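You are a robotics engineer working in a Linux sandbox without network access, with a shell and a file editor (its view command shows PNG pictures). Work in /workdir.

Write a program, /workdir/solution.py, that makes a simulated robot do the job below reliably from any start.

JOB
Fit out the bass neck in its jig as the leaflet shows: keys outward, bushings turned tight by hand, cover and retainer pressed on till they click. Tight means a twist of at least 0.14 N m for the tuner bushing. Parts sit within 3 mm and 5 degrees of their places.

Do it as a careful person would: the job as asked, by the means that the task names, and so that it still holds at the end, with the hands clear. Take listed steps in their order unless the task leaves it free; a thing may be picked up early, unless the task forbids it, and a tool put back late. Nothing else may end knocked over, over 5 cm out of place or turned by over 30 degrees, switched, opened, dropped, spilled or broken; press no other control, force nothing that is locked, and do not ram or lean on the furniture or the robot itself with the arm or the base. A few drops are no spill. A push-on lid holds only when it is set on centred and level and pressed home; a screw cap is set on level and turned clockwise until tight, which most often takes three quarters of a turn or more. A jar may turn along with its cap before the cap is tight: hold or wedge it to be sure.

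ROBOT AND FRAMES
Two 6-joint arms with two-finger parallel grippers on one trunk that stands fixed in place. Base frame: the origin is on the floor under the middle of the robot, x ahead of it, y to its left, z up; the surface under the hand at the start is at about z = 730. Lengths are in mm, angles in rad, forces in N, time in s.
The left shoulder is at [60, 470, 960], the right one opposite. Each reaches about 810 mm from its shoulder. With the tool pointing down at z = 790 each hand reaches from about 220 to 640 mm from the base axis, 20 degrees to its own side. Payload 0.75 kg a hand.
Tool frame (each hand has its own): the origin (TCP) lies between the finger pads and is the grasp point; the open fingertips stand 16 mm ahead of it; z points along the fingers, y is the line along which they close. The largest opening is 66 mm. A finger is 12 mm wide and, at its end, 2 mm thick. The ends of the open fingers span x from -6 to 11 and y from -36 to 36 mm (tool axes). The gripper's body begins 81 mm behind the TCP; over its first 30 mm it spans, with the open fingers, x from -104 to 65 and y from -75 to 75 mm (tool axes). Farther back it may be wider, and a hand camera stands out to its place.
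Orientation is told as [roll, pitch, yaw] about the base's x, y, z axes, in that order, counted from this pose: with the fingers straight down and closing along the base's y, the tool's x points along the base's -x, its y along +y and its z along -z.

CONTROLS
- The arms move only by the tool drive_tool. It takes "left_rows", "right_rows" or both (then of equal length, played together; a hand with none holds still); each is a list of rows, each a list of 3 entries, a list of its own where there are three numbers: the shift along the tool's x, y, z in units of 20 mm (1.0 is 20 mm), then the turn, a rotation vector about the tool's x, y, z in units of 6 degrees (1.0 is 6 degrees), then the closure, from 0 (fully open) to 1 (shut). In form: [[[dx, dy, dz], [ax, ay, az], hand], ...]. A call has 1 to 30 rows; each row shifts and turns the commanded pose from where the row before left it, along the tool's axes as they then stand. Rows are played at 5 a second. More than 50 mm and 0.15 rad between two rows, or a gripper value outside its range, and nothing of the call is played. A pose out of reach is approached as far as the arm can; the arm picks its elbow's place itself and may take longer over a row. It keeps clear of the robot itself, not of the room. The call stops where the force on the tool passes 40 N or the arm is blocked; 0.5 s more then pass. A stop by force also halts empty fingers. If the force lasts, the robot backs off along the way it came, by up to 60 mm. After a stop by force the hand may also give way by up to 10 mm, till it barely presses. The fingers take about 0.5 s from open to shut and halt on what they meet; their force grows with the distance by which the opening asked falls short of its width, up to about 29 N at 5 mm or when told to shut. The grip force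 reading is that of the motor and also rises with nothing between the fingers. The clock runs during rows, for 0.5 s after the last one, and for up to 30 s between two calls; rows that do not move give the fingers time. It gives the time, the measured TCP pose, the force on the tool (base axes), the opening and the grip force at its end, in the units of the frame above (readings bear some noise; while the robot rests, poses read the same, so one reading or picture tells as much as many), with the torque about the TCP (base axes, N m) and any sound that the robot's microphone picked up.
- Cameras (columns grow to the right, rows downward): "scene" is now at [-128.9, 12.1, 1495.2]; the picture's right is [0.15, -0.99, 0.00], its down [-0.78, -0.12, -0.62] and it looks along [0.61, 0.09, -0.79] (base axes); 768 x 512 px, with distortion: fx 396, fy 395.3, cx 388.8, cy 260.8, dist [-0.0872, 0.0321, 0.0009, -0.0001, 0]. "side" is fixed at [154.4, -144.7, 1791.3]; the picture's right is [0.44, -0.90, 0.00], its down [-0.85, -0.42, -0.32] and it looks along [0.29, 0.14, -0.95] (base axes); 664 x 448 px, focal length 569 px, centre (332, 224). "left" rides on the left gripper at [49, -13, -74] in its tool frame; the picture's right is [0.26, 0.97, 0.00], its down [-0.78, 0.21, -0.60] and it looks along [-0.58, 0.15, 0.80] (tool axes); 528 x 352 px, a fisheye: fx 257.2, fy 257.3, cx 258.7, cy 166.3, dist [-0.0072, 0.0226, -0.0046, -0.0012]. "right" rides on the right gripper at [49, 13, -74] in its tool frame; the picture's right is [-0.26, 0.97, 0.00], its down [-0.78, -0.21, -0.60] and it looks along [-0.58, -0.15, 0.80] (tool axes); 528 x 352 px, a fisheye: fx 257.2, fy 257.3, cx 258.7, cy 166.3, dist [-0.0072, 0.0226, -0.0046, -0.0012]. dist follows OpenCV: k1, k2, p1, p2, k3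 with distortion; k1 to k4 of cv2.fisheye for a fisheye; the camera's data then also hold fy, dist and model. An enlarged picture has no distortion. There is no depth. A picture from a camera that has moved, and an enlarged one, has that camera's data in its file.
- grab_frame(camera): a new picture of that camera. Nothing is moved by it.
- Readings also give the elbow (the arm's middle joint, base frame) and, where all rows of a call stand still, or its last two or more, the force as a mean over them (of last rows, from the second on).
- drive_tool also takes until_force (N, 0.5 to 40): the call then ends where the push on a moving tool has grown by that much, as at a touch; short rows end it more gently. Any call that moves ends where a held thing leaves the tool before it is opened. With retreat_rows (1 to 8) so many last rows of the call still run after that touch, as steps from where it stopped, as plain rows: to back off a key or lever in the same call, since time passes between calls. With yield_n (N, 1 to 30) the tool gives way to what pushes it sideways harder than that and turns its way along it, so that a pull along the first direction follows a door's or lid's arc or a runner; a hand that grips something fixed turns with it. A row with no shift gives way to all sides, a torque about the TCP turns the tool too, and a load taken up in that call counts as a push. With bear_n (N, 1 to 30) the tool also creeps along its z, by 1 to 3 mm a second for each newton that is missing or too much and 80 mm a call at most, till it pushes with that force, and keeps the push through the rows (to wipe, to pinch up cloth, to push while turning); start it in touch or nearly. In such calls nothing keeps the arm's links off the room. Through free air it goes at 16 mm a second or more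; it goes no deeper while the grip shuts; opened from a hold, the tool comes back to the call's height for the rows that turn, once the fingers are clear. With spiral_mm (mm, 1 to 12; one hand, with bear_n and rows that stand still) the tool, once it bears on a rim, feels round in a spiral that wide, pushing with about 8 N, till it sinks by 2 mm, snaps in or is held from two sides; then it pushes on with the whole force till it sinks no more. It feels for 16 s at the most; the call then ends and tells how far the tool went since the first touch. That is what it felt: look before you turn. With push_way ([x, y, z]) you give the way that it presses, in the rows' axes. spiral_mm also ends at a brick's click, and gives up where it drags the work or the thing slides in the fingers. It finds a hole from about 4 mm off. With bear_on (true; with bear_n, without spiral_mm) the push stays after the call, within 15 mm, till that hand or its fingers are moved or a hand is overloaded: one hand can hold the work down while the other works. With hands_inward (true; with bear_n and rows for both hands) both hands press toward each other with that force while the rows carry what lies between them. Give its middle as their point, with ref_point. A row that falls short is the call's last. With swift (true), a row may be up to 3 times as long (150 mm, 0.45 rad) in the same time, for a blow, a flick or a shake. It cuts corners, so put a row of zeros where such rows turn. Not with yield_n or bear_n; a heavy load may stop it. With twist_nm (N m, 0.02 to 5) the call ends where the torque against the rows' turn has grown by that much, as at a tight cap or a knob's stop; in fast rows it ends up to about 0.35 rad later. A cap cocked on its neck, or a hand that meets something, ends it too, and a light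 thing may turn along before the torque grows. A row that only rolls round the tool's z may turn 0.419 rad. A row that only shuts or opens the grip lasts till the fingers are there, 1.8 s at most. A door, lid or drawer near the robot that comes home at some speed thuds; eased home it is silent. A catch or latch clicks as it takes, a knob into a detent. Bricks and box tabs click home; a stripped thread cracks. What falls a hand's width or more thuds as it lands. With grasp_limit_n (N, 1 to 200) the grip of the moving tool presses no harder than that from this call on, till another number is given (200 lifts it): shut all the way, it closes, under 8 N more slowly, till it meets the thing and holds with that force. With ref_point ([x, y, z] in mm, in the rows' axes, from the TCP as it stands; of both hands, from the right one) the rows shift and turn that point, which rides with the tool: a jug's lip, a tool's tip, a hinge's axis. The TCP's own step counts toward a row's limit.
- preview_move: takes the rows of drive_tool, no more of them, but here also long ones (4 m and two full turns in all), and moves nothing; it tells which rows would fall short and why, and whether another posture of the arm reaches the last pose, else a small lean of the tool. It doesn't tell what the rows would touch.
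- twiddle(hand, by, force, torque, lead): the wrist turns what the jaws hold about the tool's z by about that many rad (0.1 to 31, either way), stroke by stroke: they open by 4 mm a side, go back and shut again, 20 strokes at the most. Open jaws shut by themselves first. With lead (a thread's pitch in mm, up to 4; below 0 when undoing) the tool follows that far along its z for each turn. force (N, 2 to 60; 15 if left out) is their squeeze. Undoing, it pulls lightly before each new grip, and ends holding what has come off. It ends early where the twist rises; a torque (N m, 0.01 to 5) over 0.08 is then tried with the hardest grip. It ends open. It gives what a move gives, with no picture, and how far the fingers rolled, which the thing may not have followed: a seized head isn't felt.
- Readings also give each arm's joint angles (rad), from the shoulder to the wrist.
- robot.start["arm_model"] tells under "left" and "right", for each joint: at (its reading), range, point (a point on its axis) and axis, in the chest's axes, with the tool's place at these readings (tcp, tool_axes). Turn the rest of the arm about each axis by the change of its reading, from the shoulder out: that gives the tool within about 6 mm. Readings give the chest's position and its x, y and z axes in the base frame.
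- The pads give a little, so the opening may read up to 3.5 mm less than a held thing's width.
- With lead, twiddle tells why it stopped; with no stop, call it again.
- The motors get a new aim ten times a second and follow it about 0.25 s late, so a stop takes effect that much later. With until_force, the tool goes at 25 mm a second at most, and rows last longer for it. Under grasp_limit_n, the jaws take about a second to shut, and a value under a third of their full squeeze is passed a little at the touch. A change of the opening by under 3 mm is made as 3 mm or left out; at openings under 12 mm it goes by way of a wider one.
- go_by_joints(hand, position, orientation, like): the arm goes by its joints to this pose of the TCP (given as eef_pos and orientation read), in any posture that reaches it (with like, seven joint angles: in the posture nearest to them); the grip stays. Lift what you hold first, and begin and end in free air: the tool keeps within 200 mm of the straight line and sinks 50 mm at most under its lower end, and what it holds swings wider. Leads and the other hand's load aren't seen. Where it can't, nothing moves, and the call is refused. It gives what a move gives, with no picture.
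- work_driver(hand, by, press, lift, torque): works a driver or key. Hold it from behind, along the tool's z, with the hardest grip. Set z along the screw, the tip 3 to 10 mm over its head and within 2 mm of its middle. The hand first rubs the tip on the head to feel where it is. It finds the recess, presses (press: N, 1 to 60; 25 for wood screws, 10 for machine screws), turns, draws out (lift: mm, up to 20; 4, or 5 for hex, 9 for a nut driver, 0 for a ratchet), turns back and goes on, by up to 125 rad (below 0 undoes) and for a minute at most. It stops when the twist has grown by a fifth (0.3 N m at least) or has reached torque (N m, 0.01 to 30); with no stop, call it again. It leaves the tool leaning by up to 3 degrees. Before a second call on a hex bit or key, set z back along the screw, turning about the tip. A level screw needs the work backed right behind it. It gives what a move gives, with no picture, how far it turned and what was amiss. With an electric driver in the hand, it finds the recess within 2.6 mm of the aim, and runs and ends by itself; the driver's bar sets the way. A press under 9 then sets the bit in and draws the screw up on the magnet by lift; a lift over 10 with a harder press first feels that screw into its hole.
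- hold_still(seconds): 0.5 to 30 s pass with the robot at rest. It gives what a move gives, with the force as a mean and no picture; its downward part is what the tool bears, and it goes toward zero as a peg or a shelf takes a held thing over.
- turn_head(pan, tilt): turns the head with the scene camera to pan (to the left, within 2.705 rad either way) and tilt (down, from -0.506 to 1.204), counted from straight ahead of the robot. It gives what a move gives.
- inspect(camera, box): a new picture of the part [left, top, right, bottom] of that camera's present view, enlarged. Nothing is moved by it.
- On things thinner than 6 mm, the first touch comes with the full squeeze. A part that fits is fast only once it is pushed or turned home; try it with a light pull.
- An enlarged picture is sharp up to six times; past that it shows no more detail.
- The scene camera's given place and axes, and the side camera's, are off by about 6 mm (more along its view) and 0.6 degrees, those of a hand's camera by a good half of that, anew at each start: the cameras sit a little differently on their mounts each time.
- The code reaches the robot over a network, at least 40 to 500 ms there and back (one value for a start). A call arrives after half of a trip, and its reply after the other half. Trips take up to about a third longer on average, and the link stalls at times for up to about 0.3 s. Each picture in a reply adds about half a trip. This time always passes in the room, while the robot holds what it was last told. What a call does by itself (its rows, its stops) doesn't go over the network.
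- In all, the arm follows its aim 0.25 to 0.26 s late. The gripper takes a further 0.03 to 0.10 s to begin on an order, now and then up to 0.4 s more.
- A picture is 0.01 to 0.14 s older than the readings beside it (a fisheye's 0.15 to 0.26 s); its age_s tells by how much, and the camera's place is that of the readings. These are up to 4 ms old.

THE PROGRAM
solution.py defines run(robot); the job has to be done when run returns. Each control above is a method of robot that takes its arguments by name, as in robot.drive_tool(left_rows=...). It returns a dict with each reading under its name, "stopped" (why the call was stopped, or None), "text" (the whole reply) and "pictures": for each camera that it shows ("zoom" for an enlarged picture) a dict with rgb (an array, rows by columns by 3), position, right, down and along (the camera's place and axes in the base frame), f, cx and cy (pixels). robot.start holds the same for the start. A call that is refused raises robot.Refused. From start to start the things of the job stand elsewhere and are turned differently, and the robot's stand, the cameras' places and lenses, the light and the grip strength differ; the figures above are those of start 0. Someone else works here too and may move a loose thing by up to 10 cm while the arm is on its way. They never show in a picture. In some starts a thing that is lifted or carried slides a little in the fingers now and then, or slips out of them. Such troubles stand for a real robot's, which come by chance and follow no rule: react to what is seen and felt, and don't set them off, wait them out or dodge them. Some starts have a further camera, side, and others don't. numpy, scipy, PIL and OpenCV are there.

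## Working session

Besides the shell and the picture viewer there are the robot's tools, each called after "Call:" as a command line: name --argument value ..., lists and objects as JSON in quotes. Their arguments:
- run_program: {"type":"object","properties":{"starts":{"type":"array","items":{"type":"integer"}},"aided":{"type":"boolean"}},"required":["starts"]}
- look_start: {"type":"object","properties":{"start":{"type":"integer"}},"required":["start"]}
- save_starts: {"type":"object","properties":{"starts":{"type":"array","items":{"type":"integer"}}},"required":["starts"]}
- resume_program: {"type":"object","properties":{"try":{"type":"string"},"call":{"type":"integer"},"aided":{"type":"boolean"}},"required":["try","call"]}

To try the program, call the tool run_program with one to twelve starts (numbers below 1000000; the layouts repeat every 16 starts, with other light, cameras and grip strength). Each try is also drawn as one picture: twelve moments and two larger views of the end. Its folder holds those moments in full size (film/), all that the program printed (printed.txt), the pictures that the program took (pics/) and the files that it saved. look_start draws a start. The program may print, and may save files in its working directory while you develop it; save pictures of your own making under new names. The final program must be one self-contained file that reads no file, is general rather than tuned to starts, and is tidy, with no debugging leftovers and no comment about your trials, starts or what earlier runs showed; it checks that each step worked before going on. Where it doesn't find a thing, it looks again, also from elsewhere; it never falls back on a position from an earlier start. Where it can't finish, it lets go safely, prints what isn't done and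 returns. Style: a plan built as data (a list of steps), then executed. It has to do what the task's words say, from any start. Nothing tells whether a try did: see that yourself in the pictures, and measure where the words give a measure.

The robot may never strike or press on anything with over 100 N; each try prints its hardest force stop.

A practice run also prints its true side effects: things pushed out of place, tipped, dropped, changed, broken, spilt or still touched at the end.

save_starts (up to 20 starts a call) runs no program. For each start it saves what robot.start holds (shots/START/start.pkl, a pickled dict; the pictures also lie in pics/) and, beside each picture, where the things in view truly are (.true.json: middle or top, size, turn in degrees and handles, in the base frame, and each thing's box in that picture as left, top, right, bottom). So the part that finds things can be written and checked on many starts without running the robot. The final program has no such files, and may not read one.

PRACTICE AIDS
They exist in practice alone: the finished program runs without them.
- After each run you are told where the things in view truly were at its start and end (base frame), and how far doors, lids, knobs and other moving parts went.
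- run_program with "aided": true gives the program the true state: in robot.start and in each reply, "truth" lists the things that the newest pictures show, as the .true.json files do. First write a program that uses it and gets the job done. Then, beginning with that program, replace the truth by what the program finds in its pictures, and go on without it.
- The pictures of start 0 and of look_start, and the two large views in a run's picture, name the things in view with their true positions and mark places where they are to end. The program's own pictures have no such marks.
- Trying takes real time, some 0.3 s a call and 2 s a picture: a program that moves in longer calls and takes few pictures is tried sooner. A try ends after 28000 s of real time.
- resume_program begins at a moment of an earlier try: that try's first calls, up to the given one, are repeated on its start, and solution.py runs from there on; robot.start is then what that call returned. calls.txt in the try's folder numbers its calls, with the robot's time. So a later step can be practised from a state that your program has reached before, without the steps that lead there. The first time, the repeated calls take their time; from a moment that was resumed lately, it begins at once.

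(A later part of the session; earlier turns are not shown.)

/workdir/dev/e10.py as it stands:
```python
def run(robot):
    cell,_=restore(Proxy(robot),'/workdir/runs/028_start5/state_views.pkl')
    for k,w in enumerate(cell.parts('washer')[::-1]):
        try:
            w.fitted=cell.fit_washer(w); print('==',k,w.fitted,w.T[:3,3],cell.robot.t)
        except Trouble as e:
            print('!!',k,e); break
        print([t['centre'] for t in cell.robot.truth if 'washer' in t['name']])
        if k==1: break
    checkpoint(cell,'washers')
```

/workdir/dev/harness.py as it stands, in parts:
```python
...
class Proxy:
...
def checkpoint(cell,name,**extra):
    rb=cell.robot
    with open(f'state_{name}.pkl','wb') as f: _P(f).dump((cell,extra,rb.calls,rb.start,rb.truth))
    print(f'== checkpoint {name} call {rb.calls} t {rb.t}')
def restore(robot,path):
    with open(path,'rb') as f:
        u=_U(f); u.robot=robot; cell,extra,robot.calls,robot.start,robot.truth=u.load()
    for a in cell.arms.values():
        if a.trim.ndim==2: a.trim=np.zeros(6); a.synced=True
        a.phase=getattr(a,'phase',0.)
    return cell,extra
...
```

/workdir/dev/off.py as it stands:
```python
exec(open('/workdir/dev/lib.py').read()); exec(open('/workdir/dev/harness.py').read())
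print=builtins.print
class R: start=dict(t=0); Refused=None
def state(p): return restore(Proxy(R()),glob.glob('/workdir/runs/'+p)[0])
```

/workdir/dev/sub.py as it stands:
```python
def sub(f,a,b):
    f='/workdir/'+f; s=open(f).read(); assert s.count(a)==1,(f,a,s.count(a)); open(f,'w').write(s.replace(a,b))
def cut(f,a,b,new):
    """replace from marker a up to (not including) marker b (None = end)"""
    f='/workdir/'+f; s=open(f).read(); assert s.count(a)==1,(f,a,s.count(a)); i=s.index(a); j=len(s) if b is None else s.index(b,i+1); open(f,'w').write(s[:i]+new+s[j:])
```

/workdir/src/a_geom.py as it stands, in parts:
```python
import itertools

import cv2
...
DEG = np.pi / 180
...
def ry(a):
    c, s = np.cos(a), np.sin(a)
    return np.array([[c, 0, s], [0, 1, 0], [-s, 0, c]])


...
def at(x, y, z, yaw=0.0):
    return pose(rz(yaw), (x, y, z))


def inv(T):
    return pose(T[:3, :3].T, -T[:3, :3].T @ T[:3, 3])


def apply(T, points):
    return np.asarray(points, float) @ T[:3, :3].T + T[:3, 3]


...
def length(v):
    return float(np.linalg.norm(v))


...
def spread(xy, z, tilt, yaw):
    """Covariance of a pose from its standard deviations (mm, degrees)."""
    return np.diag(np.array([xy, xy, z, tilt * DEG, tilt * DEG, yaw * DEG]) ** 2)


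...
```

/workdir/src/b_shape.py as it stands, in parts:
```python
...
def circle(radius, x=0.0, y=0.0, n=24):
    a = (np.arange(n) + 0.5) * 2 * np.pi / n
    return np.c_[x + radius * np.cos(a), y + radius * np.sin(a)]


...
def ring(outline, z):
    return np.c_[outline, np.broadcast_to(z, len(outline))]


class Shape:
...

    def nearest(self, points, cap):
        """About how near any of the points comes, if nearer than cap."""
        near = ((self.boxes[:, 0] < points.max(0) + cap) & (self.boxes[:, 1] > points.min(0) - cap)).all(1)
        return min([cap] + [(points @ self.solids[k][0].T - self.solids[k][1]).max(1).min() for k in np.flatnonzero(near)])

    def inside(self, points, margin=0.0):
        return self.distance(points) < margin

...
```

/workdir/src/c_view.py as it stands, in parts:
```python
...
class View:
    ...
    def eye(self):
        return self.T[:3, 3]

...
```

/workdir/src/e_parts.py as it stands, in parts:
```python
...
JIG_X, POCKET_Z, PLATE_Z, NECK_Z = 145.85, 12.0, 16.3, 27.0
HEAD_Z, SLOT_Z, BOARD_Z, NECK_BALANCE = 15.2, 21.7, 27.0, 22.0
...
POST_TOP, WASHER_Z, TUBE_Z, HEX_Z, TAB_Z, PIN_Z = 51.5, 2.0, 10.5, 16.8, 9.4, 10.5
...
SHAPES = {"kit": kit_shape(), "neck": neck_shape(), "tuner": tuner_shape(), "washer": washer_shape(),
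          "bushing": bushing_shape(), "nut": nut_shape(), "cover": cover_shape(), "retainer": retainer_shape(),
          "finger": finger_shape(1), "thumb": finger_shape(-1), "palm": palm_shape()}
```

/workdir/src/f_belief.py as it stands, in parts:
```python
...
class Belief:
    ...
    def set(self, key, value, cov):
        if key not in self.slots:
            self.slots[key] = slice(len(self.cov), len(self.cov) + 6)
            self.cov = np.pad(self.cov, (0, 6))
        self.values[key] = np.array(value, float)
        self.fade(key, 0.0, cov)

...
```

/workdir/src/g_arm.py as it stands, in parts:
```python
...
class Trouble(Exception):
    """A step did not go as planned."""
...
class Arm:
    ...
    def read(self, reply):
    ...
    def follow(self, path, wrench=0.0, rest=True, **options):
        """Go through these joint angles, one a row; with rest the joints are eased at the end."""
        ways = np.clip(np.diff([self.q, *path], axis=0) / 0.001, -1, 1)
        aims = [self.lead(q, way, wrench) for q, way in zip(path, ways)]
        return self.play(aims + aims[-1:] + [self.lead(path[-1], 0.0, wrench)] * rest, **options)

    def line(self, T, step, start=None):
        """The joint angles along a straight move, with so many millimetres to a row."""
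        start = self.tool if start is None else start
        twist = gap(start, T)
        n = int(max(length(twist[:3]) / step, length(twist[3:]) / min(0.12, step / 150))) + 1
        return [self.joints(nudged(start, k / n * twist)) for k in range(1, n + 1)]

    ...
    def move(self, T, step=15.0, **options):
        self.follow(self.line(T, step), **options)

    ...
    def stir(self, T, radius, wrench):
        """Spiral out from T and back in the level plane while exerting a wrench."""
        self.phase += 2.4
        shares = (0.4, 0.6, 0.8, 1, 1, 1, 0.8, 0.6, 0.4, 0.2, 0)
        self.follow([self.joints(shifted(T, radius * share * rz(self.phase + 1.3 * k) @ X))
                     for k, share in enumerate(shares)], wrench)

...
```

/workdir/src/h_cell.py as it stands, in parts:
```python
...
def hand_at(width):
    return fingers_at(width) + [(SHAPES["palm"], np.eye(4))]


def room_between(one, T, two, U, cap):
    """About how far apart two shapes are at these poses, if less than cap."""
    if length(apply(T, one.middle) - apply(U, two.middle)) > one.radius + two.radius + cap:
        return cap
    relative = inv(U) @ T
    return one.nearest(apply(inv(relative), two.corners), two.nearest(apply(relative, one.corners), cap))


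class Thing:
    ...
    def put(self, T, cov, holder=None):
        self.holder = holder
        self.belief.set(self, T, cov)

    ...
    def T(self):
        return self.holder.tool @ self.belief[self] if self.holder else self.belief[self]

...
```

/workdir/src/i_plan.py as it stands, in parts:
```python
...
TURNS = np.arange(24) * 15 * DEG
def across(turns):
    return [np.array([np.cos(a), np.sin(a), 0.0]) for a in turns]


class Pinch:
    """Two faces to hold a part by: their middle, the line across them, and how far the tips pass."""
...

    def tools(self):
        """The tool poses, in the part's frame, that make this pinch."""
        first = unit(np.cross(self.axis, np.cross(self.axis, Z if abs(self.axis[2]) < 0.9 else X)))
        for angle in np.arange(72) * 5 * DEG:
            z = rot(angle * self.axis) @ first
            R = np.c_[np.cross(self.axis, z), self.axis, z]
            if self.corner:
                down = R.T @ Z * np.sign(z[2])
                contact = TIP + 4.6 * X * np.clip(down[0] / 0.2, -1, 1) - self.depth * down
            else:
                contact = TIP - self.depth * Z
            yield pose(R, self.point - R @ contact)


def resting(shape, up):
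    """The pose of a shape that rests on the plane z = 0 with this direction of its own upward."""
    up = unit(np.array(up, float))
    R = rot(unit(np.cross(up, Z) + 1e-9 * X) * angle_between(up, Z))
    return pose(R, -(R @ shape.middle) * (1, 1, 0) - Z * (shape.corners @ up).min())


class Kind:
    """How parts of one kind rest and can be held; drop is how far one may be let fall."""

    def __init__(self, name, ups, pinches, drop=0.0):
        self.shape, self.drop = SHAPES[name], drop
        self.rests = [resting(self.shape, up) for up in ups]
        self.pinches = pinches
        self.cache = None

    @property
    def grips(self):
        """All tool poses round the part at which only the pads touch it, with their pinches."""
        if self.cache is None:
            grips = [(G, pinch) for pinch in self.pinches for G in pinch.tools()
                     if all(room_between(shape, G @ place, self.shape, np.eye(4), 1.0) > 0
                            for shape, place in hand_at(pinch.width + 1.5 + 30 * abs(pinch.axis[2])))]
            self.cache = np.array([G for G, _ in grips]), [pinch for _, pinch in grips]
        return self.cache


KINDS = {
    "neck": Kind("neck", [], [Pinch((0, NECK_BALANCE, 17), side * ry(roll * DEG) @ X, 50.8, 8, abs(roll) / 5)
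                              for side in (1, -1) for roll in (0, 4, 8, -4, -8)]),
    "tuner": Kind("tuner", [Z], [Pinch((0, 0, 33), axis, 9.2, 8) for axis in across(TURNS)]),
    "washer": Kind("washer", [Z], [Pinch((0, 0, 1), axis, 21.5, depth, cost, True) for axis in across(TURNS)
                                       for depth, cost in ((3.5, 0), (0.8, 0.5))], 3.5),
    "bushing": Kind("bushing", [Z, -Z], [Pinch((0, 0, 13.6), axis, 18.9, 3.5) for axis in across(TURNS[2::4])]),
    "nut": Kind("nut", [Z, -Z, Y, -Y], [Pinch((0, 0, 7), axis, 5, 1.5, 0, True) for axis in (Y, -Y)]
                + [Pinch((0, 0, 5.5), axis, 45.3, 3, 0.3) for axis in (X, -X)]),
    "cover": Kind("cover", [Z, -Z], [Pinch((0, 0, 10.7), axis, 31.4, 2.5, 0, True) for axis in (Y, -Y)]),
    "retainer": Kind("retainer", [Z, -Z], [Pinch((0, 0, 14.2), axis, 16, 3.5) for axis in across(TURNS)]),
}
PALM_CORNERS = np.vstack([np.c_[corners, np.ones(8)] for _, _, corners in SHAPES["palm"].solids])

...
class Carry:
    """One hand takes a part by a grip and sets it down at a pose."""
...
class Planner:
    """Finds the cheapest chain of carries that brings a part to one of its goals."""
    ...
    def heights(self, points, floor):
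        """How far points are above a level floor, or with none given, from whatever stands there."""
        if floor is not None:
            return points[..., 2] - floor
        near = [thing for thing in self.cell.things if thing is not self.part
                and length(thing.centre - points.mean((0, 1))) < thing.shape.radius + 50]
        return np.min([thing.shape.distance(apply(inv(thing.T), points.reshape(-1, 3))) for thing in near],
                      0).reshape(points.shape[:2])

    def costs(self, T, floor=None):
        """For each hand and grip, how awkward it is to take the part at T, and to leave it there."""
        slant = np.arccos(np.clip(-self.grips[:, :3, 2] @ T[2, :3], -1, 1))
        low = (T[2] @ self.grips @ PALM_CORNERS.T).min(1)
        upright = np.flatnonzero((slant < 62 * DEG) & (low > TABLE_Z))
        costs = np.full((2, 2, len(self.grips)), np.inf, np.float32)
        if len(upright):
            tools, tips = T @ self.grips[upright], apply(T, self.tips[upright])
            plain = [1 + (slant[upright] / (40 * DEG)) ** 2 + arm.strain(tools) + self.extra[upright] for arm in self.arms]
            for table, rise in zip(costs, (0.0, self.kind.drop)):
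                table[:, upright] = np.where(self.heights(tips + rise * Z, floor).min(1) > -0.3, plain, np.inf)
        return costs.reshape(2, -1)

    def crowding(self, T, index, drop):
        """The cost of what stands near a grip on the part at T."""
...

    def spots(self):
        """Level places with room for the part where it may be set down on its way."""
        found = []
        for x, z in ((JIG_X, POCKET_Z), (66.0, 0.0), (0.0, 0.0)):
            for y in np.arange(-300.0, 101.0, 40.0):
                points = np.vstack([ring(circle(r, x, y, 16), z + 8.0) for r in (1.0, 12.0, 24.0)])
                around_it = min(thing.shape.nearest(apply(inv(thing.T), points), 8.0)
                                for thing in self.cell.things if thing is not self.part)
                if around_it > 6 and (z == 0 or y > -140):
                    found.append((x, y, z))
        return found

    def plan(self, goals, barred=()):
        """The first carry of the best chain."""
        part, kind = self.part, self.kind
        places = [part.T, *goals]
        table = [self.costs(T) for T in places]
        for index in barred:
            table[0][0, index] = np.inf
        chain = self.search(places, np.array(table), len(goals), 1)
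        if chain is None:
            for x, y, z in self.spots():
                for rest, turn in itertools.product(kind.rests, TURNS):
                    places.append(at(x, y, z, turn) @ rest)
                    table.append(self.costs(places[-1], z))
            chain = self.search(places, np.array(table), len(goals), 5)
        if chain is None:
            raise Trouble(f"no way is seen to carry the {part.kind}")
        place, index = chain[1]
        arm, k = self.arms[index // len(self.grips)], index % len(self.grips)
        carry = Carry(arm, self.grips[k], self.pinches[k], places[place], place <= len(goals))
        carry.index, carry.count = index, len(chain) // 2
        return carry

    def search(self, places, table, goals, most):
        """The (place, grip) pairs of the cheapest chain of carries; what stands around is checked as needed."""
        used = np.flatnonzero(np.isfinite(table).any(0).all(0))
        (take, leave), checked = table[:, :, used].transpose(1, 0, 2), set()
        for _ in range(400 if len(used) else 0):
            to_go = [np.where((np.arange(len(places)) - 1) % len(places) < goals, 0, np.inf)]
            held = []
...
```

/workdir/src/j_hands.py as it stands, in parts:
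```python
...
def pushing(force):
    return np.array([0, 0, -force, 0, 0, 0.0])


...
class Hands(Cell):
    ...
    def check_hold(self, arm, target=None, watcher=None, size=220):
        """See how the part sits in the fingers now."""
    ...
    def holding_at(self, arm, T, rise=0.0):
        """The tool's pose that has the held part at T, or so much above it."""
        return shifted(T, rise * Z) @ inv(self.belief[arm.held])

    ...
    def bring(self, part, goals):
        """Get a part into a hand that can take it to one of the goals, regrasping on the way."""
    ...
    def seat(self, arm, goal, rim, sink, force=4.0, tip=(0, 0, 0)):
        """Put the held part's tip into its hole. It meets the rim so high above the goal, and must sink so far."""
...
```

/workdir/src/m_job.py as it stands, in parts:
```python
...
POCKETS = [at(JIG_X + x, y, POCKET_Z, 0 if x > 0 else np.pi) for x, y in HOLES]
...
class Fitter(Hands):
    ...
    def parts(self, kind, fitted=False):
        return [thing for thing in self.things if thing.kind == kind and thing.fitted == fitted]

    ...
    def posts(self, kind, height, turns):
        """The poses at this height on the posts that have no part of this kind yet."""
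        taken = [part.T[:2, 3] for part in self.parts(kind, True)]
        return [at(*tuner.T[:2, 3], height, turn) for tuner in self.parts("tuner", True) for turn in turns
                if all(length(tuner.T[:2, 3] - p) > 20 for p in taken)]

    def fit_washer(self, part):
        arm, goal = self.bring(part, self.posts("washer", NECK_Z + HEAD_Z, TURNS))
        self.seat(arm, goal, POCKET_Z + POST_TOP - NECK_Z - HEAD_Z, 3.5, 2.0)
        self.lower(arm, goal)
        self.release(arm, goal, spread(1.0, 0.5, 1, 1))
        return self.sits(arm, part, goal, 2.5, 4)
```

```bash
cd /workdir && python - <<'E'
exec(open('/workdir/dev/sub.py').read())
cut('src/b_shape.py','''    def nearest(self, points, cap):''','''    def inside(self''','''    def clearance(self, points, cap):
        """The same, but no more than cap, which is quicker."""
        near = ((self.boxes[:, 0] < points.max(0) + cap) & (self.boxes[:, 1] > points.min(0) - cap)).all(1)
        least = np.full(len(points), float(cap))
        for k in np.flatnonzero(near):
            least = np.minimum(least, (self.solids[k][0] @ points.T - self.solids[k][1][:, None]).max(0))
        return least

''')
sub('src/h_cell.py','''    return one.nearest(apply(inv(relative), two.corners), two.nearest(apply(relative, one.corners), cap))''','''    cap = two.clearance(apply(relative, one.corners), cap).min()
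    return one.clearance(apply(inv(relative), two.corners), cap).min()''')
sub('src/i_plan.py','thing.shape.nearest(apply(inv(thing.T), points), 8.0)','thing.shape.clearance(apply(inv(thing.T), points), 8.0).min()')
cut('src/i_plan.py','''        near = [thing for thing in self.cell.things if thing is not self.part''','''    def costs(''','''        flat = points.reshape(-1, 3)
        return np.min([thing.shape.clearance(apply(inv(thing.T), flat), 0.0) for thing in self.cell.things
                       if thing is not self.part and length(thing.centre - flat[0]) < thing.shape.radius + 70],
                      0).reshape(points.shape[:2])

''')
E
python - <<'E'
exec(open('/workdir/dev/off.py').read())
cell,_=state('028_start5/state_views.pkl')
import cProfile
w=cell.parts('washer')[::-1]
print(len(KINDS['washer'].grips[0]))
cProfile.run('Planner(cell,w[0]).plan(cell.posts("washer", NECK_Z + HEAD_Z, TURNS))','/tmp/prof')
import pstats; pstats.Stats('/tmp/prof').sort_stats('tottime').print_stats(6)
P=Planner(cell,w[2]); print(P.spots())
n=len(P.grips)
c=P.costs(w[2].T); print(np.isfinite(c).reshape(2,2,-1).sum(2))
for x,y,z in P.spots():
    c=P.costs(at(x,y,z),z); print(x,y,np.isfinite(c).reshape(2,2,-1).sum(2).ravel())
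E
```

```text
3456
[319] t=0 plan washer right n=1 from [72.  6.  8.] to [ 169. -252.   42.] tilt 20 20 w=21.5 d=3.5 cpu 5.6
Sun Dec 27 02:33:48 2026    /tmp/prof

         2076507 function calls (2076501 primitive calls) in 5.603 seconds

   Ordered by: internal time
   List reduced from 150 to 6 due to restriction <6>

   ncalls  tottime  percall  cumtime  percall filename:lineno(function)
   153249    2.210    0.000    2.210    0.000 {method 'reduce' of 'numpy.ufunc' objects}
    32394    0.910    0.000    3.323    0.000 /workdir/src/b_shape.py:80(clearance)
   127491    0.737    0.000    0.761    0.000 /workdir/src/a_geom.py:52(apply)
        1    0.324    0.324    4.442    4.442 /workdir/src/i_plan.py:160(search)
    43824    0.138    0.000    3.927    0.000 /workdir/src/h_cell.py:15(room_between)


[(145.85, np.float64(-100.0), 12.0), (145.85, np.float64(-60.0), 12.0), (145.85, np.float64(-20.0), 12.0), (145.85, np.float64(20.0), 12.0), (145.85, np.float64(60.0), 12.0), (145.85, np.float64(100.0), 12.0), (66.0, np.float64(-300.0), 0.0), (66.0, np.float64(-260.0), 0.0), (66.0, np.float64(-220.0), 0.0), (66.0, np.float64(-180.0), 0.0), (66.0, np.float64(-140.0), 0.0), (66.0, np.float64(-100.0), 0.0), (66.0, np.float64(-60.0), 0.0), (0.0, np.float64(-300.0), 0.0), (0.0, np.float64(-260.0), 0.0), (0.0, np.float64(-220.0), 0.0), (0.0, np.float64(-180.0), 0.0), (0.0, np.float64(-140.0), 0.0), (0.0, np.float64(-100.0), 0.0), (0.0, np.float64(-60.0), 0.0), (0.0, np.float64(-20.0), 0.0), (0.0, np.float64(20.0), 0.0), (0.0, np.float64(60.0), 0.0), (0.0, np.float64(100.0), 0.0)]
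[[787   0]
 [787   0]]
145.85 -100.0 [ 24 135  50 282]
145.85 -60.0 [ 61  78 127 167]
145.85 -20.0 [110  45 229  96]
145.85 20.0 [185  13 379  28]
145.85 60.0 [271   0 555   0]
145.85 100.0 [316   0 648   0]
66.0 -300.0 [  0 412   0 804]
66.0 -260.0 [  0 404   0 790]
66.0 -220.0 [  0 395   0 772]
66.0 -180.0 [  0 368   0 722]
66.0 -140.0 [ 29 337  55 661]
66.0 -100.0 [ 73 288 141 563]
66.0 -60.0 [144 200 279 385]
0.0 -300.0 [  0 402   0 779]
0.0 -260.0 [  0 410   0 797]
0.0 -220.0 [  0 411   0 801]
0.0 -180.0 [ 27 402  49 787]
0.0 -140.0 [ 70 380 135 742]
0.0 -100.0 [138 348 269 681]
0.0 -60.0 [264 300 516 588]
0.0 -20.0 [325 213 638 413]
0.0 20.0 [363 101 710 196]
0.0 60.0 [390  50 765  96]
0.0 100.0 [406  13 795  22]
```

```bash
cd /workdir && python - <<'E'
exec(open('/workdir/dev/sub.py').read())
cut('src/i_plan.py','''class Kind:''','''PALM_CORNERS =''','''class Kind:
    """How parts of one kind rest and can be held. They look the same after 1/folds of a turn,
    and may be let fall by drop."""

    def __init__(self, name, ups, pinches, folds=1, drop=0.0):
        self.shape, self.pinches, self.folds, self.drop = SHAPES[name], pinches, folds, drop
        self.rests = [at(0, 0, 0, turn) @ resting(self.shape, up) for up in ups
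                      for turn in (TURNS[:len(TURNS) // folds] if abs(up[2]) == 1 else TURNS)]

    @functools.cached_property
    def grips(self):
        """All tool poses round the part at which only the pads touch it, with their pinches."""
        grips = [(G, pinch) for pinch in self.pinches for G in pinch.tools()
                 if all(room_between(shape, G @ place, self.shape, np.eye(4), 1.0) > 0
                        for shape, place in hand_at(pinch.width + 1.5 + 30 * abs(pinch.axis[2])))]
        turns = [at(0, 0, 0, 2 * np.pi * k / self.folds) for k in range(self.folds)]
        return (np.array([S @ G for S in turns for G, _ in grips]),
                [pinch.turned(S) for S in turns for _, pinch in grips])


KINDS = {
    "neck": Kind("neck", [], [Pinch((0, NECK_BALANCE, 17), side * ry(roll * DEG) @ X, 50.8, 8, abs(roll) / 5)
                              for side in (1, -1) for roll in (0, 4, 8, -4, -8)]),
    "tuner": Kind("tuner", [Z], [Pinch((0, 0, 33), axis, 9.2, 8) for axis in across(TURNS)]),
    "washer": Kind("washer", [Z], [Pinch((0, 0, 1), Y, 21.5, 3.5, 0, True), Pinch((0, 0, 1), Y, 21.5, 0.8, 0.5, True)], 24, 3.5),
    "bushing": Kind("bushing", [Z, -Z], [Pinch((0, 0, 13.6), Y, 18.9, 3.5)], 6),
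    "nut": Kind("nut", [Z, -Z, Y, -Y], [Pinch((0, 0, 7), Y, 5, 1.5, 0, True), Pinch((0, 0, 5.5), X, 45.3, 3, 0.3)], 2),
    "cover": Kind("cover", [Z, -Z], [Pinch((0, 0, 10.7), axis, 31.4, 2.5, 0, True) for axis in (Y, -Y)]),
    "retainer": Kind("retainer", [Z, -Z], [Pinch((0, 0, 14.2), Y, 16, 3.5)], 24),
}
''')
sub('src/i_plan.py','''    def tools(self):''','''    def turned(self, S):
        return Pinch(apply(S, self.point), apply(S, self.axis), self.width, self.depth, self.cost, self.corner)

    def tools(self):''')
sub('src/a_geom.py','import itertools\n','import functools\nimport itertools\n')
cut('src/i_plan.py','''    def spots(self):''',None,'''    def spots(self):
        """Level places with room for the part where it may be set down on its way."""
        found = []
        for x, z in ((JIG_X, POCKET_Z), (66.0, 0.0), (0.0, 0.0)):
            for y in np.arange(-300.0, 101.0, 40.0):
                points = np.vstack([ring(circle(r, x, y, 16), z + h) for r in (1.0, 12.0, 24.0) for h in (8.0, 25.0)])
                around_it = min(thing.shape.clearance(apply(inv(thing.T), points), 8.0).min()
                                for thing in self.cell.things if thing is not self.part)
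                if around_it > 6 and (z == 0 or y > -140):
                    found.append(at(x, y, z))
        return found

    def plan(self, goals, barred=()):
        """The first carry of the best chain."""
        part, count = self.part, len(self.grips)
        places = [part.T, *goals]
        table = [self.costs(T) for T in places]
        for index in barred:
            table[0][0, index] = np.inf
        chain = self.search(places, np.array(table), len(goals), 1)
        if chain is None:
            for spot, rest in itertools.product(self.spots(), self.kind.rests):
                places.append(spot @ rest)
                table.append(self.costs(places[-1], spot[2, 3]))
            chain = self.search(places, np.array(table), len(goals), 5)
        if chain is None:
            raise Trouble(f"no way is seen to carry the {part.kind}")
        (_, taken), (place, left) = chain[:2]
        grip = self.grips[taken % count]
        carry = Carry(self.arms[taken // count], grip, self.pinches[taken % count],
                      places[place] @ self.grips[left % count] @ inv(grip), place <= len(goals))
        carry.index, carry.count = taken, len(chain) // 2
        return carry

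    def search(self, places, table, goals, most):
        """The (place, grip) pairs of the cheapest chain of carries; what stands around is checked as needed."""
        take, leave = table.transpose(1, 0, 2)
        alike, checked = np.arange(take.shape[1]).reshape(2, self.kind.folds, -1), set()
        for _ in range(400):
            to_go = [np.where((np.arange(len(places)) - 1) % len(places) < goals, 0, np.inf)]
            held = []
            while not (held and np.isfinite(to_go[-1][0])):
                ends = np.flatnonzero(np.isfinite(to_go[-1]))
                if len(held) == most or not len(ends):
                    return None
                best = (leave[ends] + to_go[-1][ends, None]).min(0)[alike].min(1, keepdims=True)
                held.append(np.broadcast_to(best, alike.shape).ravel())
                useful = np.flatnonzero(np.isfinite(held[-1]))
                to_go.append((take[:, useful] + held[-1][useful]).min(1, initial=np.inf))
            chain, place = [], 0
            for holding, rest in zip(held[::-1], to_go[-2::-1]):
                grip = np.argmin(take[place] + holding)
                hand, _, k = np.unravel_index(grip, alike.shape)
                same = alike[hand, :, k]
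                end, fold = divmod(np.argmin(leave[:, same] + rest[:, None]), len(same))
                chain += [(place, grip), (end, same[fold])]
                place = end
            fresh = {(k % 2, *pair) for k, pair in enumerate(chain)} - checked
            if not fresh:
                return chain
            for leaving, place, grip in fresh:
                (take, leave)[leaving][place, grip] += self.crowding(places[place], grip, self.kind.drop * leaving)
            checked |= fresh
        return None
''')
sub('src/m_job.py','self.posts("washer", NECK_Z + HEAD_Z, TURNS)','self.posts("washer", NECK_Z + HEAD_Z, [0])')
E
python - <<'E'
exec(open('/workdir/dev/off.py').read())
cell,_=state('028_start5/state_views.pkl')
for w in cell.parts('washer')[::-1]:
    Planner(cell,w).plan(cell.posts("washer", NECK_Z + HEAD_Z, [0]))
cell,_=state('016_start5/state_cal.pkl')
for w in cell.parts('tuner') if hasattr(cell,'parts') else [t for t in cell.things if t.kind=='tuner']:
    Planner(cell,w).plan(POCKETS)
E
```

```text
[319] t=0 plan washer right n=1 from [72.  6.  8.] to [ 169. -252.   42.] tilt 20 20 w=21.5 d=3.5 cpu 2.0
[319] t=0 plan washer right n=1 from [72. 62.  8.] to [ 168. -200.   42.] tilt 35 35 w=21.5 d=3.5 cpu 0.8
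[319] t=0 plan washer left n=2 from [ 72. 118.   8.] to [  0. -60.   0.] tilt 10 10 w=21.5 d=3.5 cpu 0.7
[319] t=0 plan washer left n=2 from [ 72. 174.   8.] to [  0. -60.   0.] tilt 10 10 w=21.5 d=3.5 cpu 0.7
[319] t=0 plan washer left n=2 from [ 72. 230.   8.] to [  0. -60.   0.] tilt 10 10 w=21.5 d=3.5 cpu 1.0
[33] t=0 plan tuner left n=2 from [292. 316.   0.] to [ 46. -70.   0.] tilt 15 15 w=9.2 d=8 cpu 0.3
[33] t=0 plan tuner left n=2 from [225. 240.   0.] to [ 45. -53.   0.] tilt 10 10 w=9.2 d=8 cpu 0.3
[33] t=0 plan tuner left n=2 from [225. 178.   0.] to [ 45. -53.   0.] tilt 10 10 w=9.2 d=8 cpu 0.2
[33] t=0 plan tuner left n=2 from [225. 116.   0.] to [ 45. -53.   0.] tilt 15 15 w=9.2 d=8 cpu 0.2
[33] t=0 plan tuner left n=2 from [225.  54.   0.] to [ 47. -88.   0.] tilt 20 20 w=9.2 d=8 cpu 0.2
```

```bash
cd /workdir && sed -i 's/if k==1: break/if k==2: break/' dev/e10.py && dev/mk dev/common.py dev/e10.py
```

```text
(no output)
```

Call:
resume_program --try "028_start5" --call 319 --aided true

```text
start 5: the program ran to its end; ended at 946 s after 98 calls; force stops 0; side effects: none; picture: runs/029_start5/film.png
truly, at the start (base frame, mm): bass neck middle [344.0, 45.0, 753.0], turned -90.0 degrees; bass tuner middle [626.0, 381.0, 766.0], turned 45.0 degrees; tuner washer middle [416.0, 275.0, 749.0], turned -90.0 degrees; bass tuner middle [590.0, 278.0, 766.0], turned -90.0 degrees; tuner washer middle [416.0, 219.0, 749.0], turned -90.0 degrees; bass tuner middle [590.0, 216.0, 766.0], turned -90.0 degrees; tuner washer middle [416.0, 163.0, 749.0], turned -90.0 degrees; bass tuner middle [590.0, 154.0, 766.0], turned -90.0 degrees; tuner washer middle [416.0, 107.0, 749.0], turned -90.0 degrees; bass tuner middle [590.0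, 92.0, 766.0], turned -90.0 degrees; tuner washer middle [416.0, 51.0, 749.0], turned -90.0 degrees; bone nut middle [358.0, -315.0, 744.0], turned 92.0 degrees; tuner bushing middle [405.0, -327.0, 748.0], turned -4.0 degrees; tuner bushing middle [453.0, -403.0, 748.0], turned -90.0 degrees; tuner bushing middle [504.0, -376.0, 748.0], turned 120.0 degrees; tuner bushing middle [541.0, -403.0, 748.0], turned -90.0 degrees
truly, at the end (base frame, mm): bass neck middle [489.0, 46.0, 780.0], turned -90.0 degrees; bass tuner middle [446.0, -186.0, 778.0], turned 90.0 degrees; tuner washer middle [416.0, 275.0, 749.0], turned -90.0 degrees; bass tuner middle [446.0, -238.0, 778.0], turned 90.0 degrees; tuner washer middle [416.0, 219.0, 749.0], turned -90.0 degrees; bass tuner middle [535.0, -161.0, 778.0], turned -90.0 degrees; tuner washer middle [514.0, -258.0, 783.0], turned 158.0 degrees; bass tuner middle [535.0, -214.0, 778.0], turned -90.0 degrees; tuner washer middle [513.0, -155.0, 783.0], turned -166.0 degrees; bass tuner middle [535.0, -266.0, 778.0], turned -90.0 degrees; tuner washer middle [514.0, -206.0, 783.0], turned -91.0 degrees; bone nut middle [358.0, -315.0, 744.0], turned 92.0 degrees; tuner bushing middle [405.0, -327.0, 748.0], turned -4.0 degrees; tuner bushing middle [453.0, -403.0, 748.0], turned -90.0 degrees; tuner bushing middle [504.0, -376.0, 748.0], turned 120.0 degrees; tuner bushing middle [541.0, -403.0, 748.0], turned -90.0 degrees
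== 0 True [ 169.69 -251.9    41.85] 798.7
== 1 True [ 167.73 -199.86   42.44] 857.6
== 2 False [ 169.73 -302.91   41.92] 946.0
== checkpoint washers call 417 t 946.0
```

```bash
cd /workdir && cat runs/029_start5/log.txt | cut -c1-200
```

```text
[319] t=740.5 plan washer right n=1 from [72.  6.  8.] to [ 169. -252.   42.] tilt 20 20 w=21.5 d=3.5 cpu 1.8
  [323] look r kit:0.92/316 washer:0.73/396
  [325] settle 2x [0.37 0.45 1.3 ]
  [326] look r kit:0.91/316 washer:0.70/411
  [327] move [ 0.17 -0.11  2.29] F [-1.5 -3.4  0. ]
  [328] move [-0.93 -0.31 -1.5 ] F [ 5.2  8.4 -1. ]
  [329] look r kit:0.91/324 washer:0.70/400
  [332] settle 3x [-0.08 -1.24 -0.94]
  [333] move [0.44 0.56 0.08] F [-3.5 -5.3 -0.3]
  [334] grip 0 -> 20.2 30.2
  [335] move [ 0.65  1.59 -2.24] F [-4.2 -7.4 -1.1]
  [336] look r kit:0.80/263 washer:0.68/345 d[0.82 1.36 0.83 | -0.9 -0.3 0.2]
  [338] look r neck:0.94/1110 tuner:0.75/505 washer:0.64/334
  [340] settle 2x [-0.17 -0.23 -0.37]
  [341] look r neck:0.91/896 tuner:0.78/318 washer:0.64/351
  [342] move [0.41 0.03 1.69] F [-4.5 -1.6 -0.8]
  [343] push [-0.59 -1.17 -3.77] F [ 2.8  1.  -0.7]
  [344] move [0.03 0.09 1.24] F [-3.6 -1.4 -1.8]
  [345] grip 29 -> 29.2 0.1
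  [346] move [-0.81  0.45 -1.26] F [-3.9 -2.  -2.1]
  [347] look r neck:0.94/957 tuner:0.74/496 washer:0.72/277 d[1.12 0.27 -0.35 | 0.9 0.3 0.1]
== 0 True [ 169.69 -251.9    41.85] 798.7
[[416.0, 275.0, 749.0], [416.0, 219.0, 749.0], [416.0, 163.0, 749.0], [416.0, 107.0, 749.0], [514.0, -206.0, 783.0]]
[347] t=798.7 plan washer right n=1 from [72. 62.  8.] to [ 168. -200.   42.] tilt 35 35 w=21.5 d=3.5 cpu 1.2
  [349] look r kit:0.87/395 neck:0.55/954! washer:0.64/387 d[0.16 0.25 -0.03 | -0.0 0.0 1.5]
  [351] settle 2x [-0.38 -0.6  -0.65]
  [352] look r kit:0.79/349 washer:0.66/356
  [353] move [-0.53  0.16  2.27] F [ 1.3  1.9 -0.2]
  [354] move [-1.31 -0.56 -3.89] F [ 1.3  2.6 -2.6]
  [355] look r kit:0.82/394 washer:0.63/357
  [356] settle 1x [ 0.84 -0.37 -0.45]
  [357] move [0.6  1.03 3.35] F [ 2.   2.6 -0.3]
  [358] move [-0.98  0.16 -0.82] F [-2.9 -7.8 -1. ]
  [359] look r kit:0.81/380 neck:0.51/305! washer:0.65/369
  [360] settle 1x [-0.31  0.68  0.26]
  [361] move [-0.23  1.16  1.51] F [ 1.3  1.6 -0.6]
  [362] grip 0 -> 20.2 30.0
  [363] move [ 0.73 -0.89 -3.29] F [-0.2 -0.1 -1.2]
  [364] look r kit:0.77/337 neck:0.60/514 washer:0.74/316 d[0.11 0.09 0.60 | 0.5 1.0 -0.5]
  [366] look r neck:0.88/951 tuner:0.65/314 washer:0.83/305
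  [369] settle 3x [ 0.4  -0.5  -0.01]
  [370] look r neck:0.93/1023 tuner:0.65/213 washer:0.77/309
  [371] move [1.02 0.43 1.76] F [ 4.4  5.7 -0.5]
  [372] push [-0.79 -0.5  -4.12] F [ 0.4  0.4 -0.2]
  [373] move [0.47 0.09 1.55] F [-0.4 -1.5 -1.2]
  [374] grip 29 -> 29.2 0.0
  [375] move [-0.54 -0.12 -2.84] F [ 0.3  0.1 -1. ]
  [376] look r neck:0.93/952 tuner:0.65/285 washer:0.67/330 d[-0.62 0.34 0.24 | -0.1 -0.7 0.0]
== 1 True [ 167.73 -199.86   42.44] 857.6
[[416.0, 275.0, 749.0], [416.0, 219.0, 749.0], [416.0, 163.0, 749.0], [513.0, -155.0, 783.0], [514.0, -206.0, 783.0]]
[376] t=857.6 plan washer left n=2 from [ 72. 118.   8.] to [  0. -60.   0.] tilt 10 10 w=21.5 d=3.5 cpu 1.2
  [380] look l kit:0.83/426 washer:0.80/417
  [381] settle 1x [-0.01  0.67  1.05]
  [382] look l kit:0.81/376 washer:0.79/445
  [383] move [-0.77 -0.41 -0.03] F [-0.6  0.1  0.1]
  [384] grip 0 -> 20.5 29.2
  [385] move [-0.42 -0.4  -2.54] F [ 4.  -2.8 -1.9]
  [386] look l kit:0.84/313 washer:0.68/356 d[1.44 -0.12 1.05 | -3.6 -0.3 0.4]
  [388] look l washer:0.78/359 d[0.58 -1.10 -0.82 | 0.4 -0.8 5.1]
  [389] move [0.52 0.89 2.08] F [ 1.2 -1.1  0.1]
  [390] grip 30 -> 29.5 0.1
  [391] move [-0.11  0.94 -2.56] F [ 1.6 -2.6 -1.1]
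  [392] look l washer:0.87/335
[392] t=893.3 plan washer right n=1 from [  0. -59.  -0.] to [ 169. -304.   42.] tilt 5 5 w=21.5 d=0.8 cpu 0.2
  [396] look r washer:0.74/365
  [397] settle 1x [ 0.52 -0.12 -0.59]
  [398] look r washer:0.78/364 d[0.25 0.18 -0.03 | 0.2 0.1 1.9]
  [399] move [0.58 1.47 2.04] F [-0.4  2.2  0.2]
  [400] move [ 0.2  -0.99 -2.14] F [ 0.8  0.6 -1.3]
  [401] look r washer:0.77/374
  [402] settle 1x [-0.05  0.36 -0.55]
  [403] move [0.14 1.35 1.26] F [-0.6 -2.6 -1.3]
  [404] grip 0 -> 20.5 30.4
  [405] move [0.06 0.81 1.24] F [ 3.7  6.6 -0.2]
  [406] look r washer:0.67/368 d[1.30 1.56 -0.08 | 2.7 -1.4 0.0]
  [408] look r kit:0.95/328 neck:0.81/799 tuner:0.77/93! washer:0.69/357
  [410] settle 2x [-0.54 -0.25  0.11]
  [411] look r kit:0.95/318 neck:0.74/622 tuner:0.82/91! washer:0.69/371
  [412] move [-0.33  0.34 -0.48] F [-4.5 -2.  -1. ]
  [413] push [-0.49 -0.32 -3.62] F [ 0.1  0.2 -0.7]
  [414] move [0.99 0.18 0.79] F [-2.7 -1.  -0.4]
  [415] grip 30 -> 29.5 0.1
  [416] move [-0.06 -0.36 -2.21] F [ 2.8  1.3 -0.7]
  [417] look r kit:0.95/344 neck:0.79/741 tuner:0.76/360 washer:0.73/291 d[1.14 1.12 -0.28 | -7.5 2.7 -3.1]
== 2 False [ 169.73 -302.91   41.92] 946.0
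[[416.0, 275.0, 749.0], [416.0, 219.0, 749.0], [514.0, -258.0, 783.0], [513.0, -155.0, 783.0], [514.0, -206.0, 783.0]]
== checkpoint washers call 417 t 946.0
```

```bash
cd /workdir && dev/ov 029 326,336,341,347,370,376,398,406,417 3 480
```

```text
[326, 336, 341, 347, 370, 376, 398, 406, 417]
```

View /tmp/a.png

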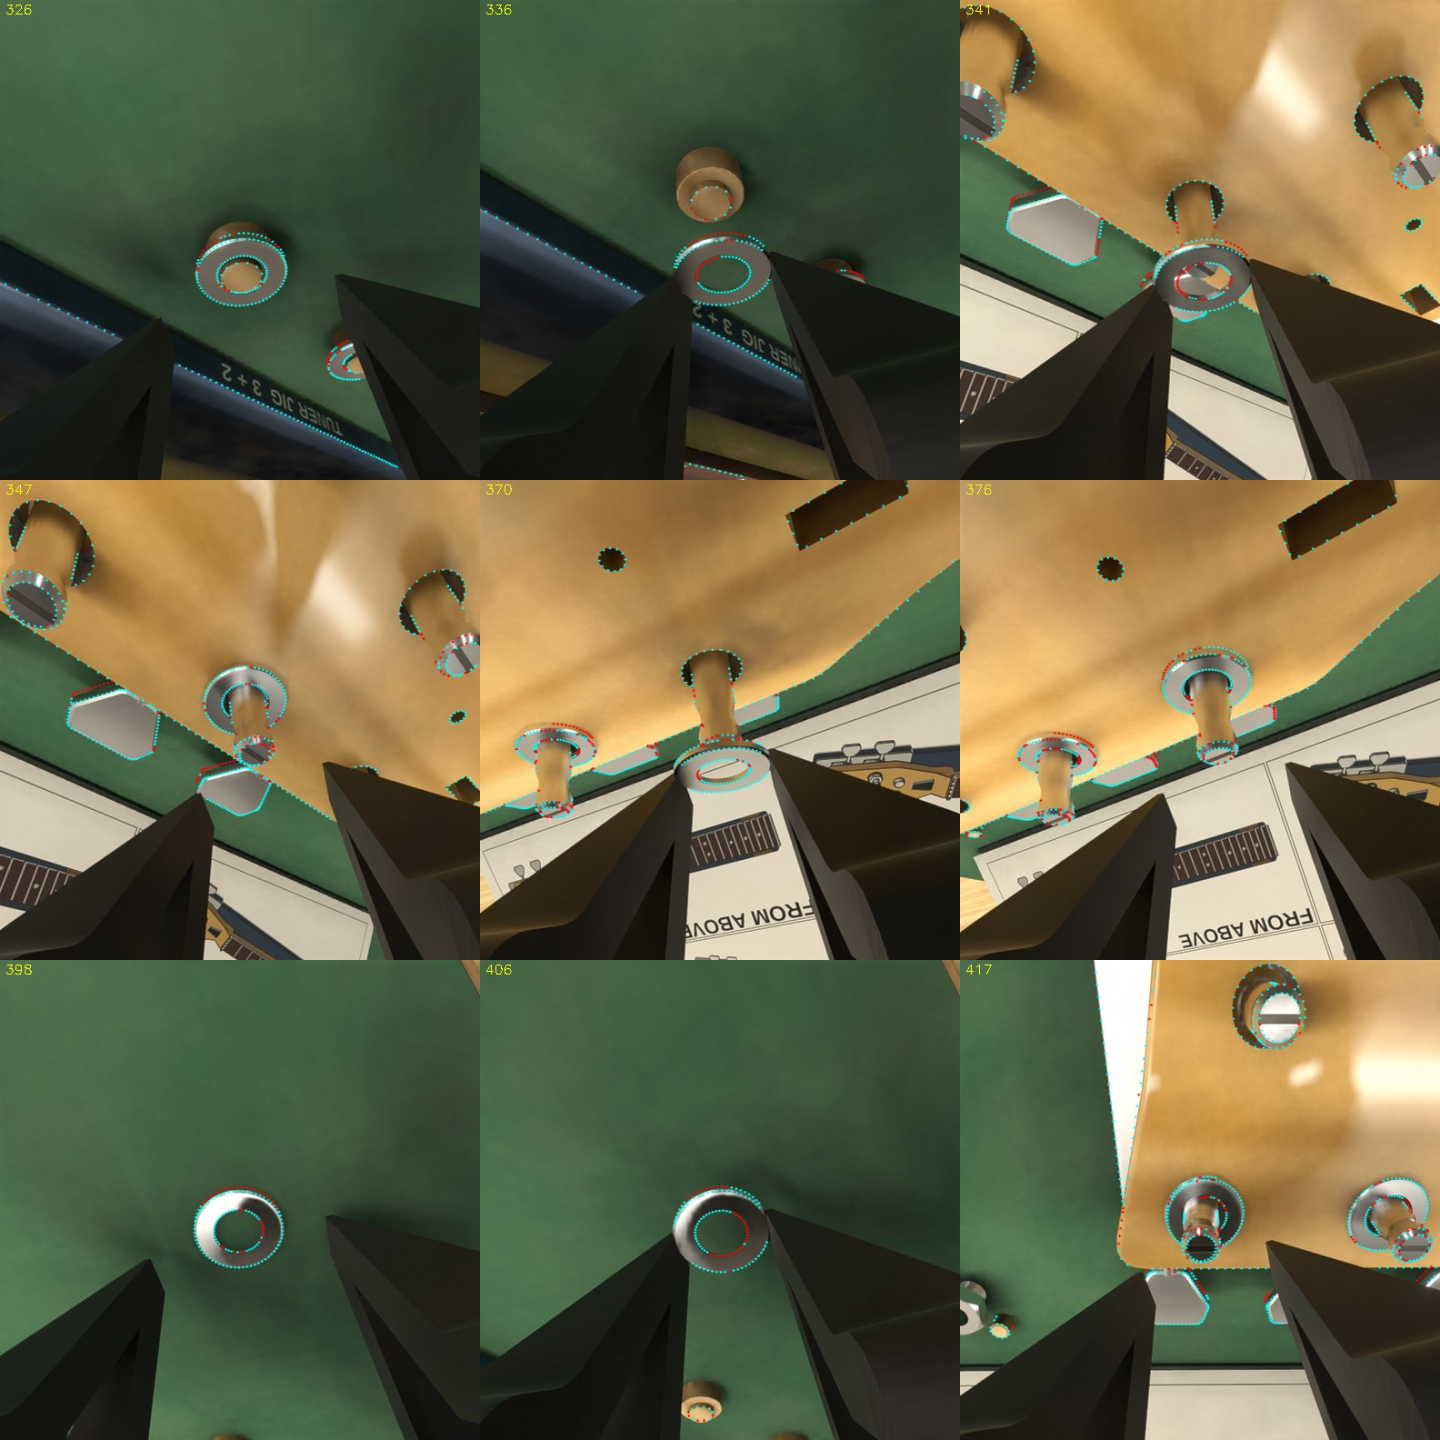

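```bash
cd /workdir
python - <<'E'
exec(open('/workdir/dev/sub.py').read())
sub('src/i_plan.py','[Pinch((0, 0, 13.6), Y, 18.9, 3.5)], 6)','[Pinch((0, 0, 13.6), Y, 18.9, 2.0, 0, True)], 6)')
E
cat > dev/e11.py <<'E'
def tb(cell): return [(t['centre'],t['foot_top_z'],t['yaw'],t['tilt']) for t in cell.robot.truth if 'bushing' in t['name'] and t['centre'][2]>770]
def run(robot):
    cell,_=restore(Proxy(robot),'/workdir/runs/029_start5/state_washers.pkl')
    for w in cell.parts('washer'):
        if w.T[2,3]>30: w.fitted=True; w.put(at(*w.T[:2,3],42.2),spread(.3,.1,.1,1))
    part=cell.parts('bushing')[1]
    goals=[T for T in cell.posts('bushing',44.2-TUBE_Z,TURNS[:4]) if T[0,3]>150 and T[1,3]<-290]
    arm,goal=cell.bring(part,goals)
    cell.seat(arm,goal,63.5-33.7,3.0,3.0)
    checkpoint(cell,'onpost',goal=goal)
    h=lambda: part.T[2,3]-goal[2,3]
    print('h',h())
    arm.move(cell.holding_at(arm,goal,9),3); print('h',h())
    for k in range(5):
        arm.stir(cell.holding_at(arm,goal,max(h()-4,0)),1.5,pushing(3)); print('h',h(),part.T[:2,3]-goal[:2,3])
        if h()<7: break
    arm.follow(arm.line(cell.holding_at(arm,goal,0),2),pushing(3)); print('h',h())
    for k in range(2):
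        arm.stir(cell.holding_at(arm,goal,0),1.0,pushing(3)); print('h',h(),part.T[:2,3]-goal[:2,3])
    cell.check_hold(arm); print('h',h(),tb(cell))
    checkpoint(cell,'down',goal=goal)
E
dev/mk dev/common.py dev/e11.py
```

```text
(no output)
```

Call:
resume_program --try "029_start5" --call 417 --aided true

```text
start 5: the program ran to its end; ended at 1010 s after 27 calls; force stops 0; side effects: tuner bushing is still touched; picture: runs/030_start5/film.png
truly, at the start (base frame, mm): bass neck middle [344.0, 45.0, 753.0], turned -90.0 degrees; bass tuner middle [626.0, 381.0, 766.0], turned 45.0 degrees; tuner washer middle [416.0, 275.0, 749.0], turned -90.0 degrees; bass tuner middle [590.0, 278.0, 766.0], turned -90.0 degrees; tuner washer middle [416.0, 219.0, 749.0], turned -90.0 degrees; bass tuner middle [590.0, 216.0, 766.0], turned -90.0 degrees; tuner washer middle [416.0, 163.0, 749.0], turned -90.0 degrees; bass tuner middle [590.0, 154.0, 766.0], turned -90.0 degrees; tuner washer middle [416.0, 107.0, 749.0], turned -90.0 degrees; bass tuner middle [590.0, 92.0, 766.0], turned -90.0 degrees; tuner washer middle [416.0, 51.0, 749.0], turned -90.0 degrees; bone nut middle [358.0, -315.0, 744.0], turned 92.0 degrees; tuner bushing middle [405.0, -327.0, 748.0], turned -4.0 degrees; tuner bushing middle [453.0, -403.0, 748.0], turned -90.0 degrees; tuner bushing middle [504.0, -376.0, 748.0], turned 120.0 degrees; tuner bushing middle [541.0, -403.0, 748.0], turned -90.0 degrees
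truly, at the end (base frame, mm): bass neck middle [490.0, 46.0, 780.0], turned -90.0 degrees; bass tuner middle [446.0, -186.0, 778.0], turned 91.0 degrees; tuner washer middle [416.0, 275.0, 749.0], turned -90.0 degrees; bass tuner middle [447.0, -238.0, 778.0], turned 90.0 degrees; tuner washer middle [416.0, 219.0, 749.0], turned -90.0 degrees; bass tuner middle [535.0, -161.0, 777.0], turned -90.0 degrees; tuner washer middle [515.0, -258.0, 783.0], turned 158.0 degrees; bass tuner middle [535.0, -214.0, 778.0], turned -91.0 degrees; tuner washer middle [514.0, -155.0, 783.0], turned -166.0 degrees; bass tuner middle [536.0, -265.0, 778.0], turned -91.0 degrees; tuner washer middle [515.0, -206.0, 783.0], turned -91.0 degrees; bone nut middle [358.0, -315.0, 744.0], turned 92.0 degrees; tuner bushing middle [405.0, -327.0, 748.0], turned -4.0 degrees; tuner bushing middle [515.0, -258.0, 792.0], turned -120.0 degrees; tuner bushing middle [504.0, -376.0, 748.0], turned 120.0 degrees; tuner bushing middle [541.0, -403.0, 748.0], turned -90.0 degrees
== checkpoint onpost call 434 t 982.1
== checkpoint down call 444 t 1010.0
```

```bash
cd /workdir && cat runs/030_start5/log.txt | cut -c1-200; dev/ov 030 0 1000 3 480
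```

```text
[417] t=946.2 plan bushing right n=1 from [ 109. -448.    0.] to [ 169. -304.   34.] tilt 0 0 w=18.9 d=2.0 cpu 0.1
  [419] look r bushing:0.74/698 d[-1.36 -0.51 0.06 | -0.0 -0.0 -0.2]
  [422] settle 3x [-0.55  1.1  -0.13]
  [423] look r bushing:0.72/778
  [424] move [ 0.16  0.22 -0.2 ] F [-1.4  0.6 -1.1]
  [425] grip 0 -> 18.0 30.0
  [426] move [ 0.48 -1.05 -0.2 ] F [ 0.7  0.4 -1.4]
  [427] look r bushing:0.67/599
  [429] look r kit:0.97/344 neck:0.78/840 tuner:0.61/138 bushing:0.74/570
  [430] settle 1x [0.05 0.15 0.56]
  [431] look r kit:0.97/272 neck:0.77/731 tuner:0.77/138 bushing:0.71/586
  [432] move [2.11 0.97 2.6 ] F [ 0.4  0.3 -0.2]
  [433] push [1.96 0.93 3.82] F [3. 1. 7.]
  [434] push [-0.97 -0.36 -2.78] F [ 0.2 -0.4 -0.7]
== checkpoint onpost call 434 t 982.1
h 23.744961036089407
  [435] move [1.02 0.14 1.05] F [2.2 0.9 5.3]
h 10.055906905036203
  [436] push [1.19 0.08 3.9 ] F [2.1 1.5 5.7]
h 9.942032272645612 [1.3  0.26]
  [437] push [1.44 0.29 3.89] F [-5.2 -2.6  5. ]
h 9.820563948990866 [1.49 0.36]
  [438] push [1.46 0.07 4.01] F [-2.6 -0.8  7. ]
h 9.814186754175346 [1.57 0.19]
  [439] push [1.48 0.18 3.94] F [-3.8 -2.5  6.2]
h 9.739656472919734 [1.59 0.36]
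  [440] push [1.48 0.24 3.99] F [4.  1.5 7.1]
h 9.708846896608883 [1.65 0.42]
  [441] push [2.2  0.43 8.88] F [ 0.1  1.3 14.1]
h 8.837363805505532
  [442] push [2.3  0.5  8.85] F [ 0.9  1.2 15.1]
h 8.807516061521135 [2.66 0.67]
  [443] push [2.2  0.6  8.95] F [-4.5 -2.2  8.9]
h 8.907057710789395 [2.56 0.77]
  [444] look r kit:0.99/225 neck:0.77/519 tuner:0.75/328 bushing:0.72/480 d[-0.57 -0.04 0.18 | -0.1 2.1 0.2]
h 9.148006306217987 [([515.0, -258.0, 792.0], [783.0, 801.0], -120.0, 2)]
== checkpoint down call 444 t 1010.0
[419, 423, 427, 429, 431, 444]
```

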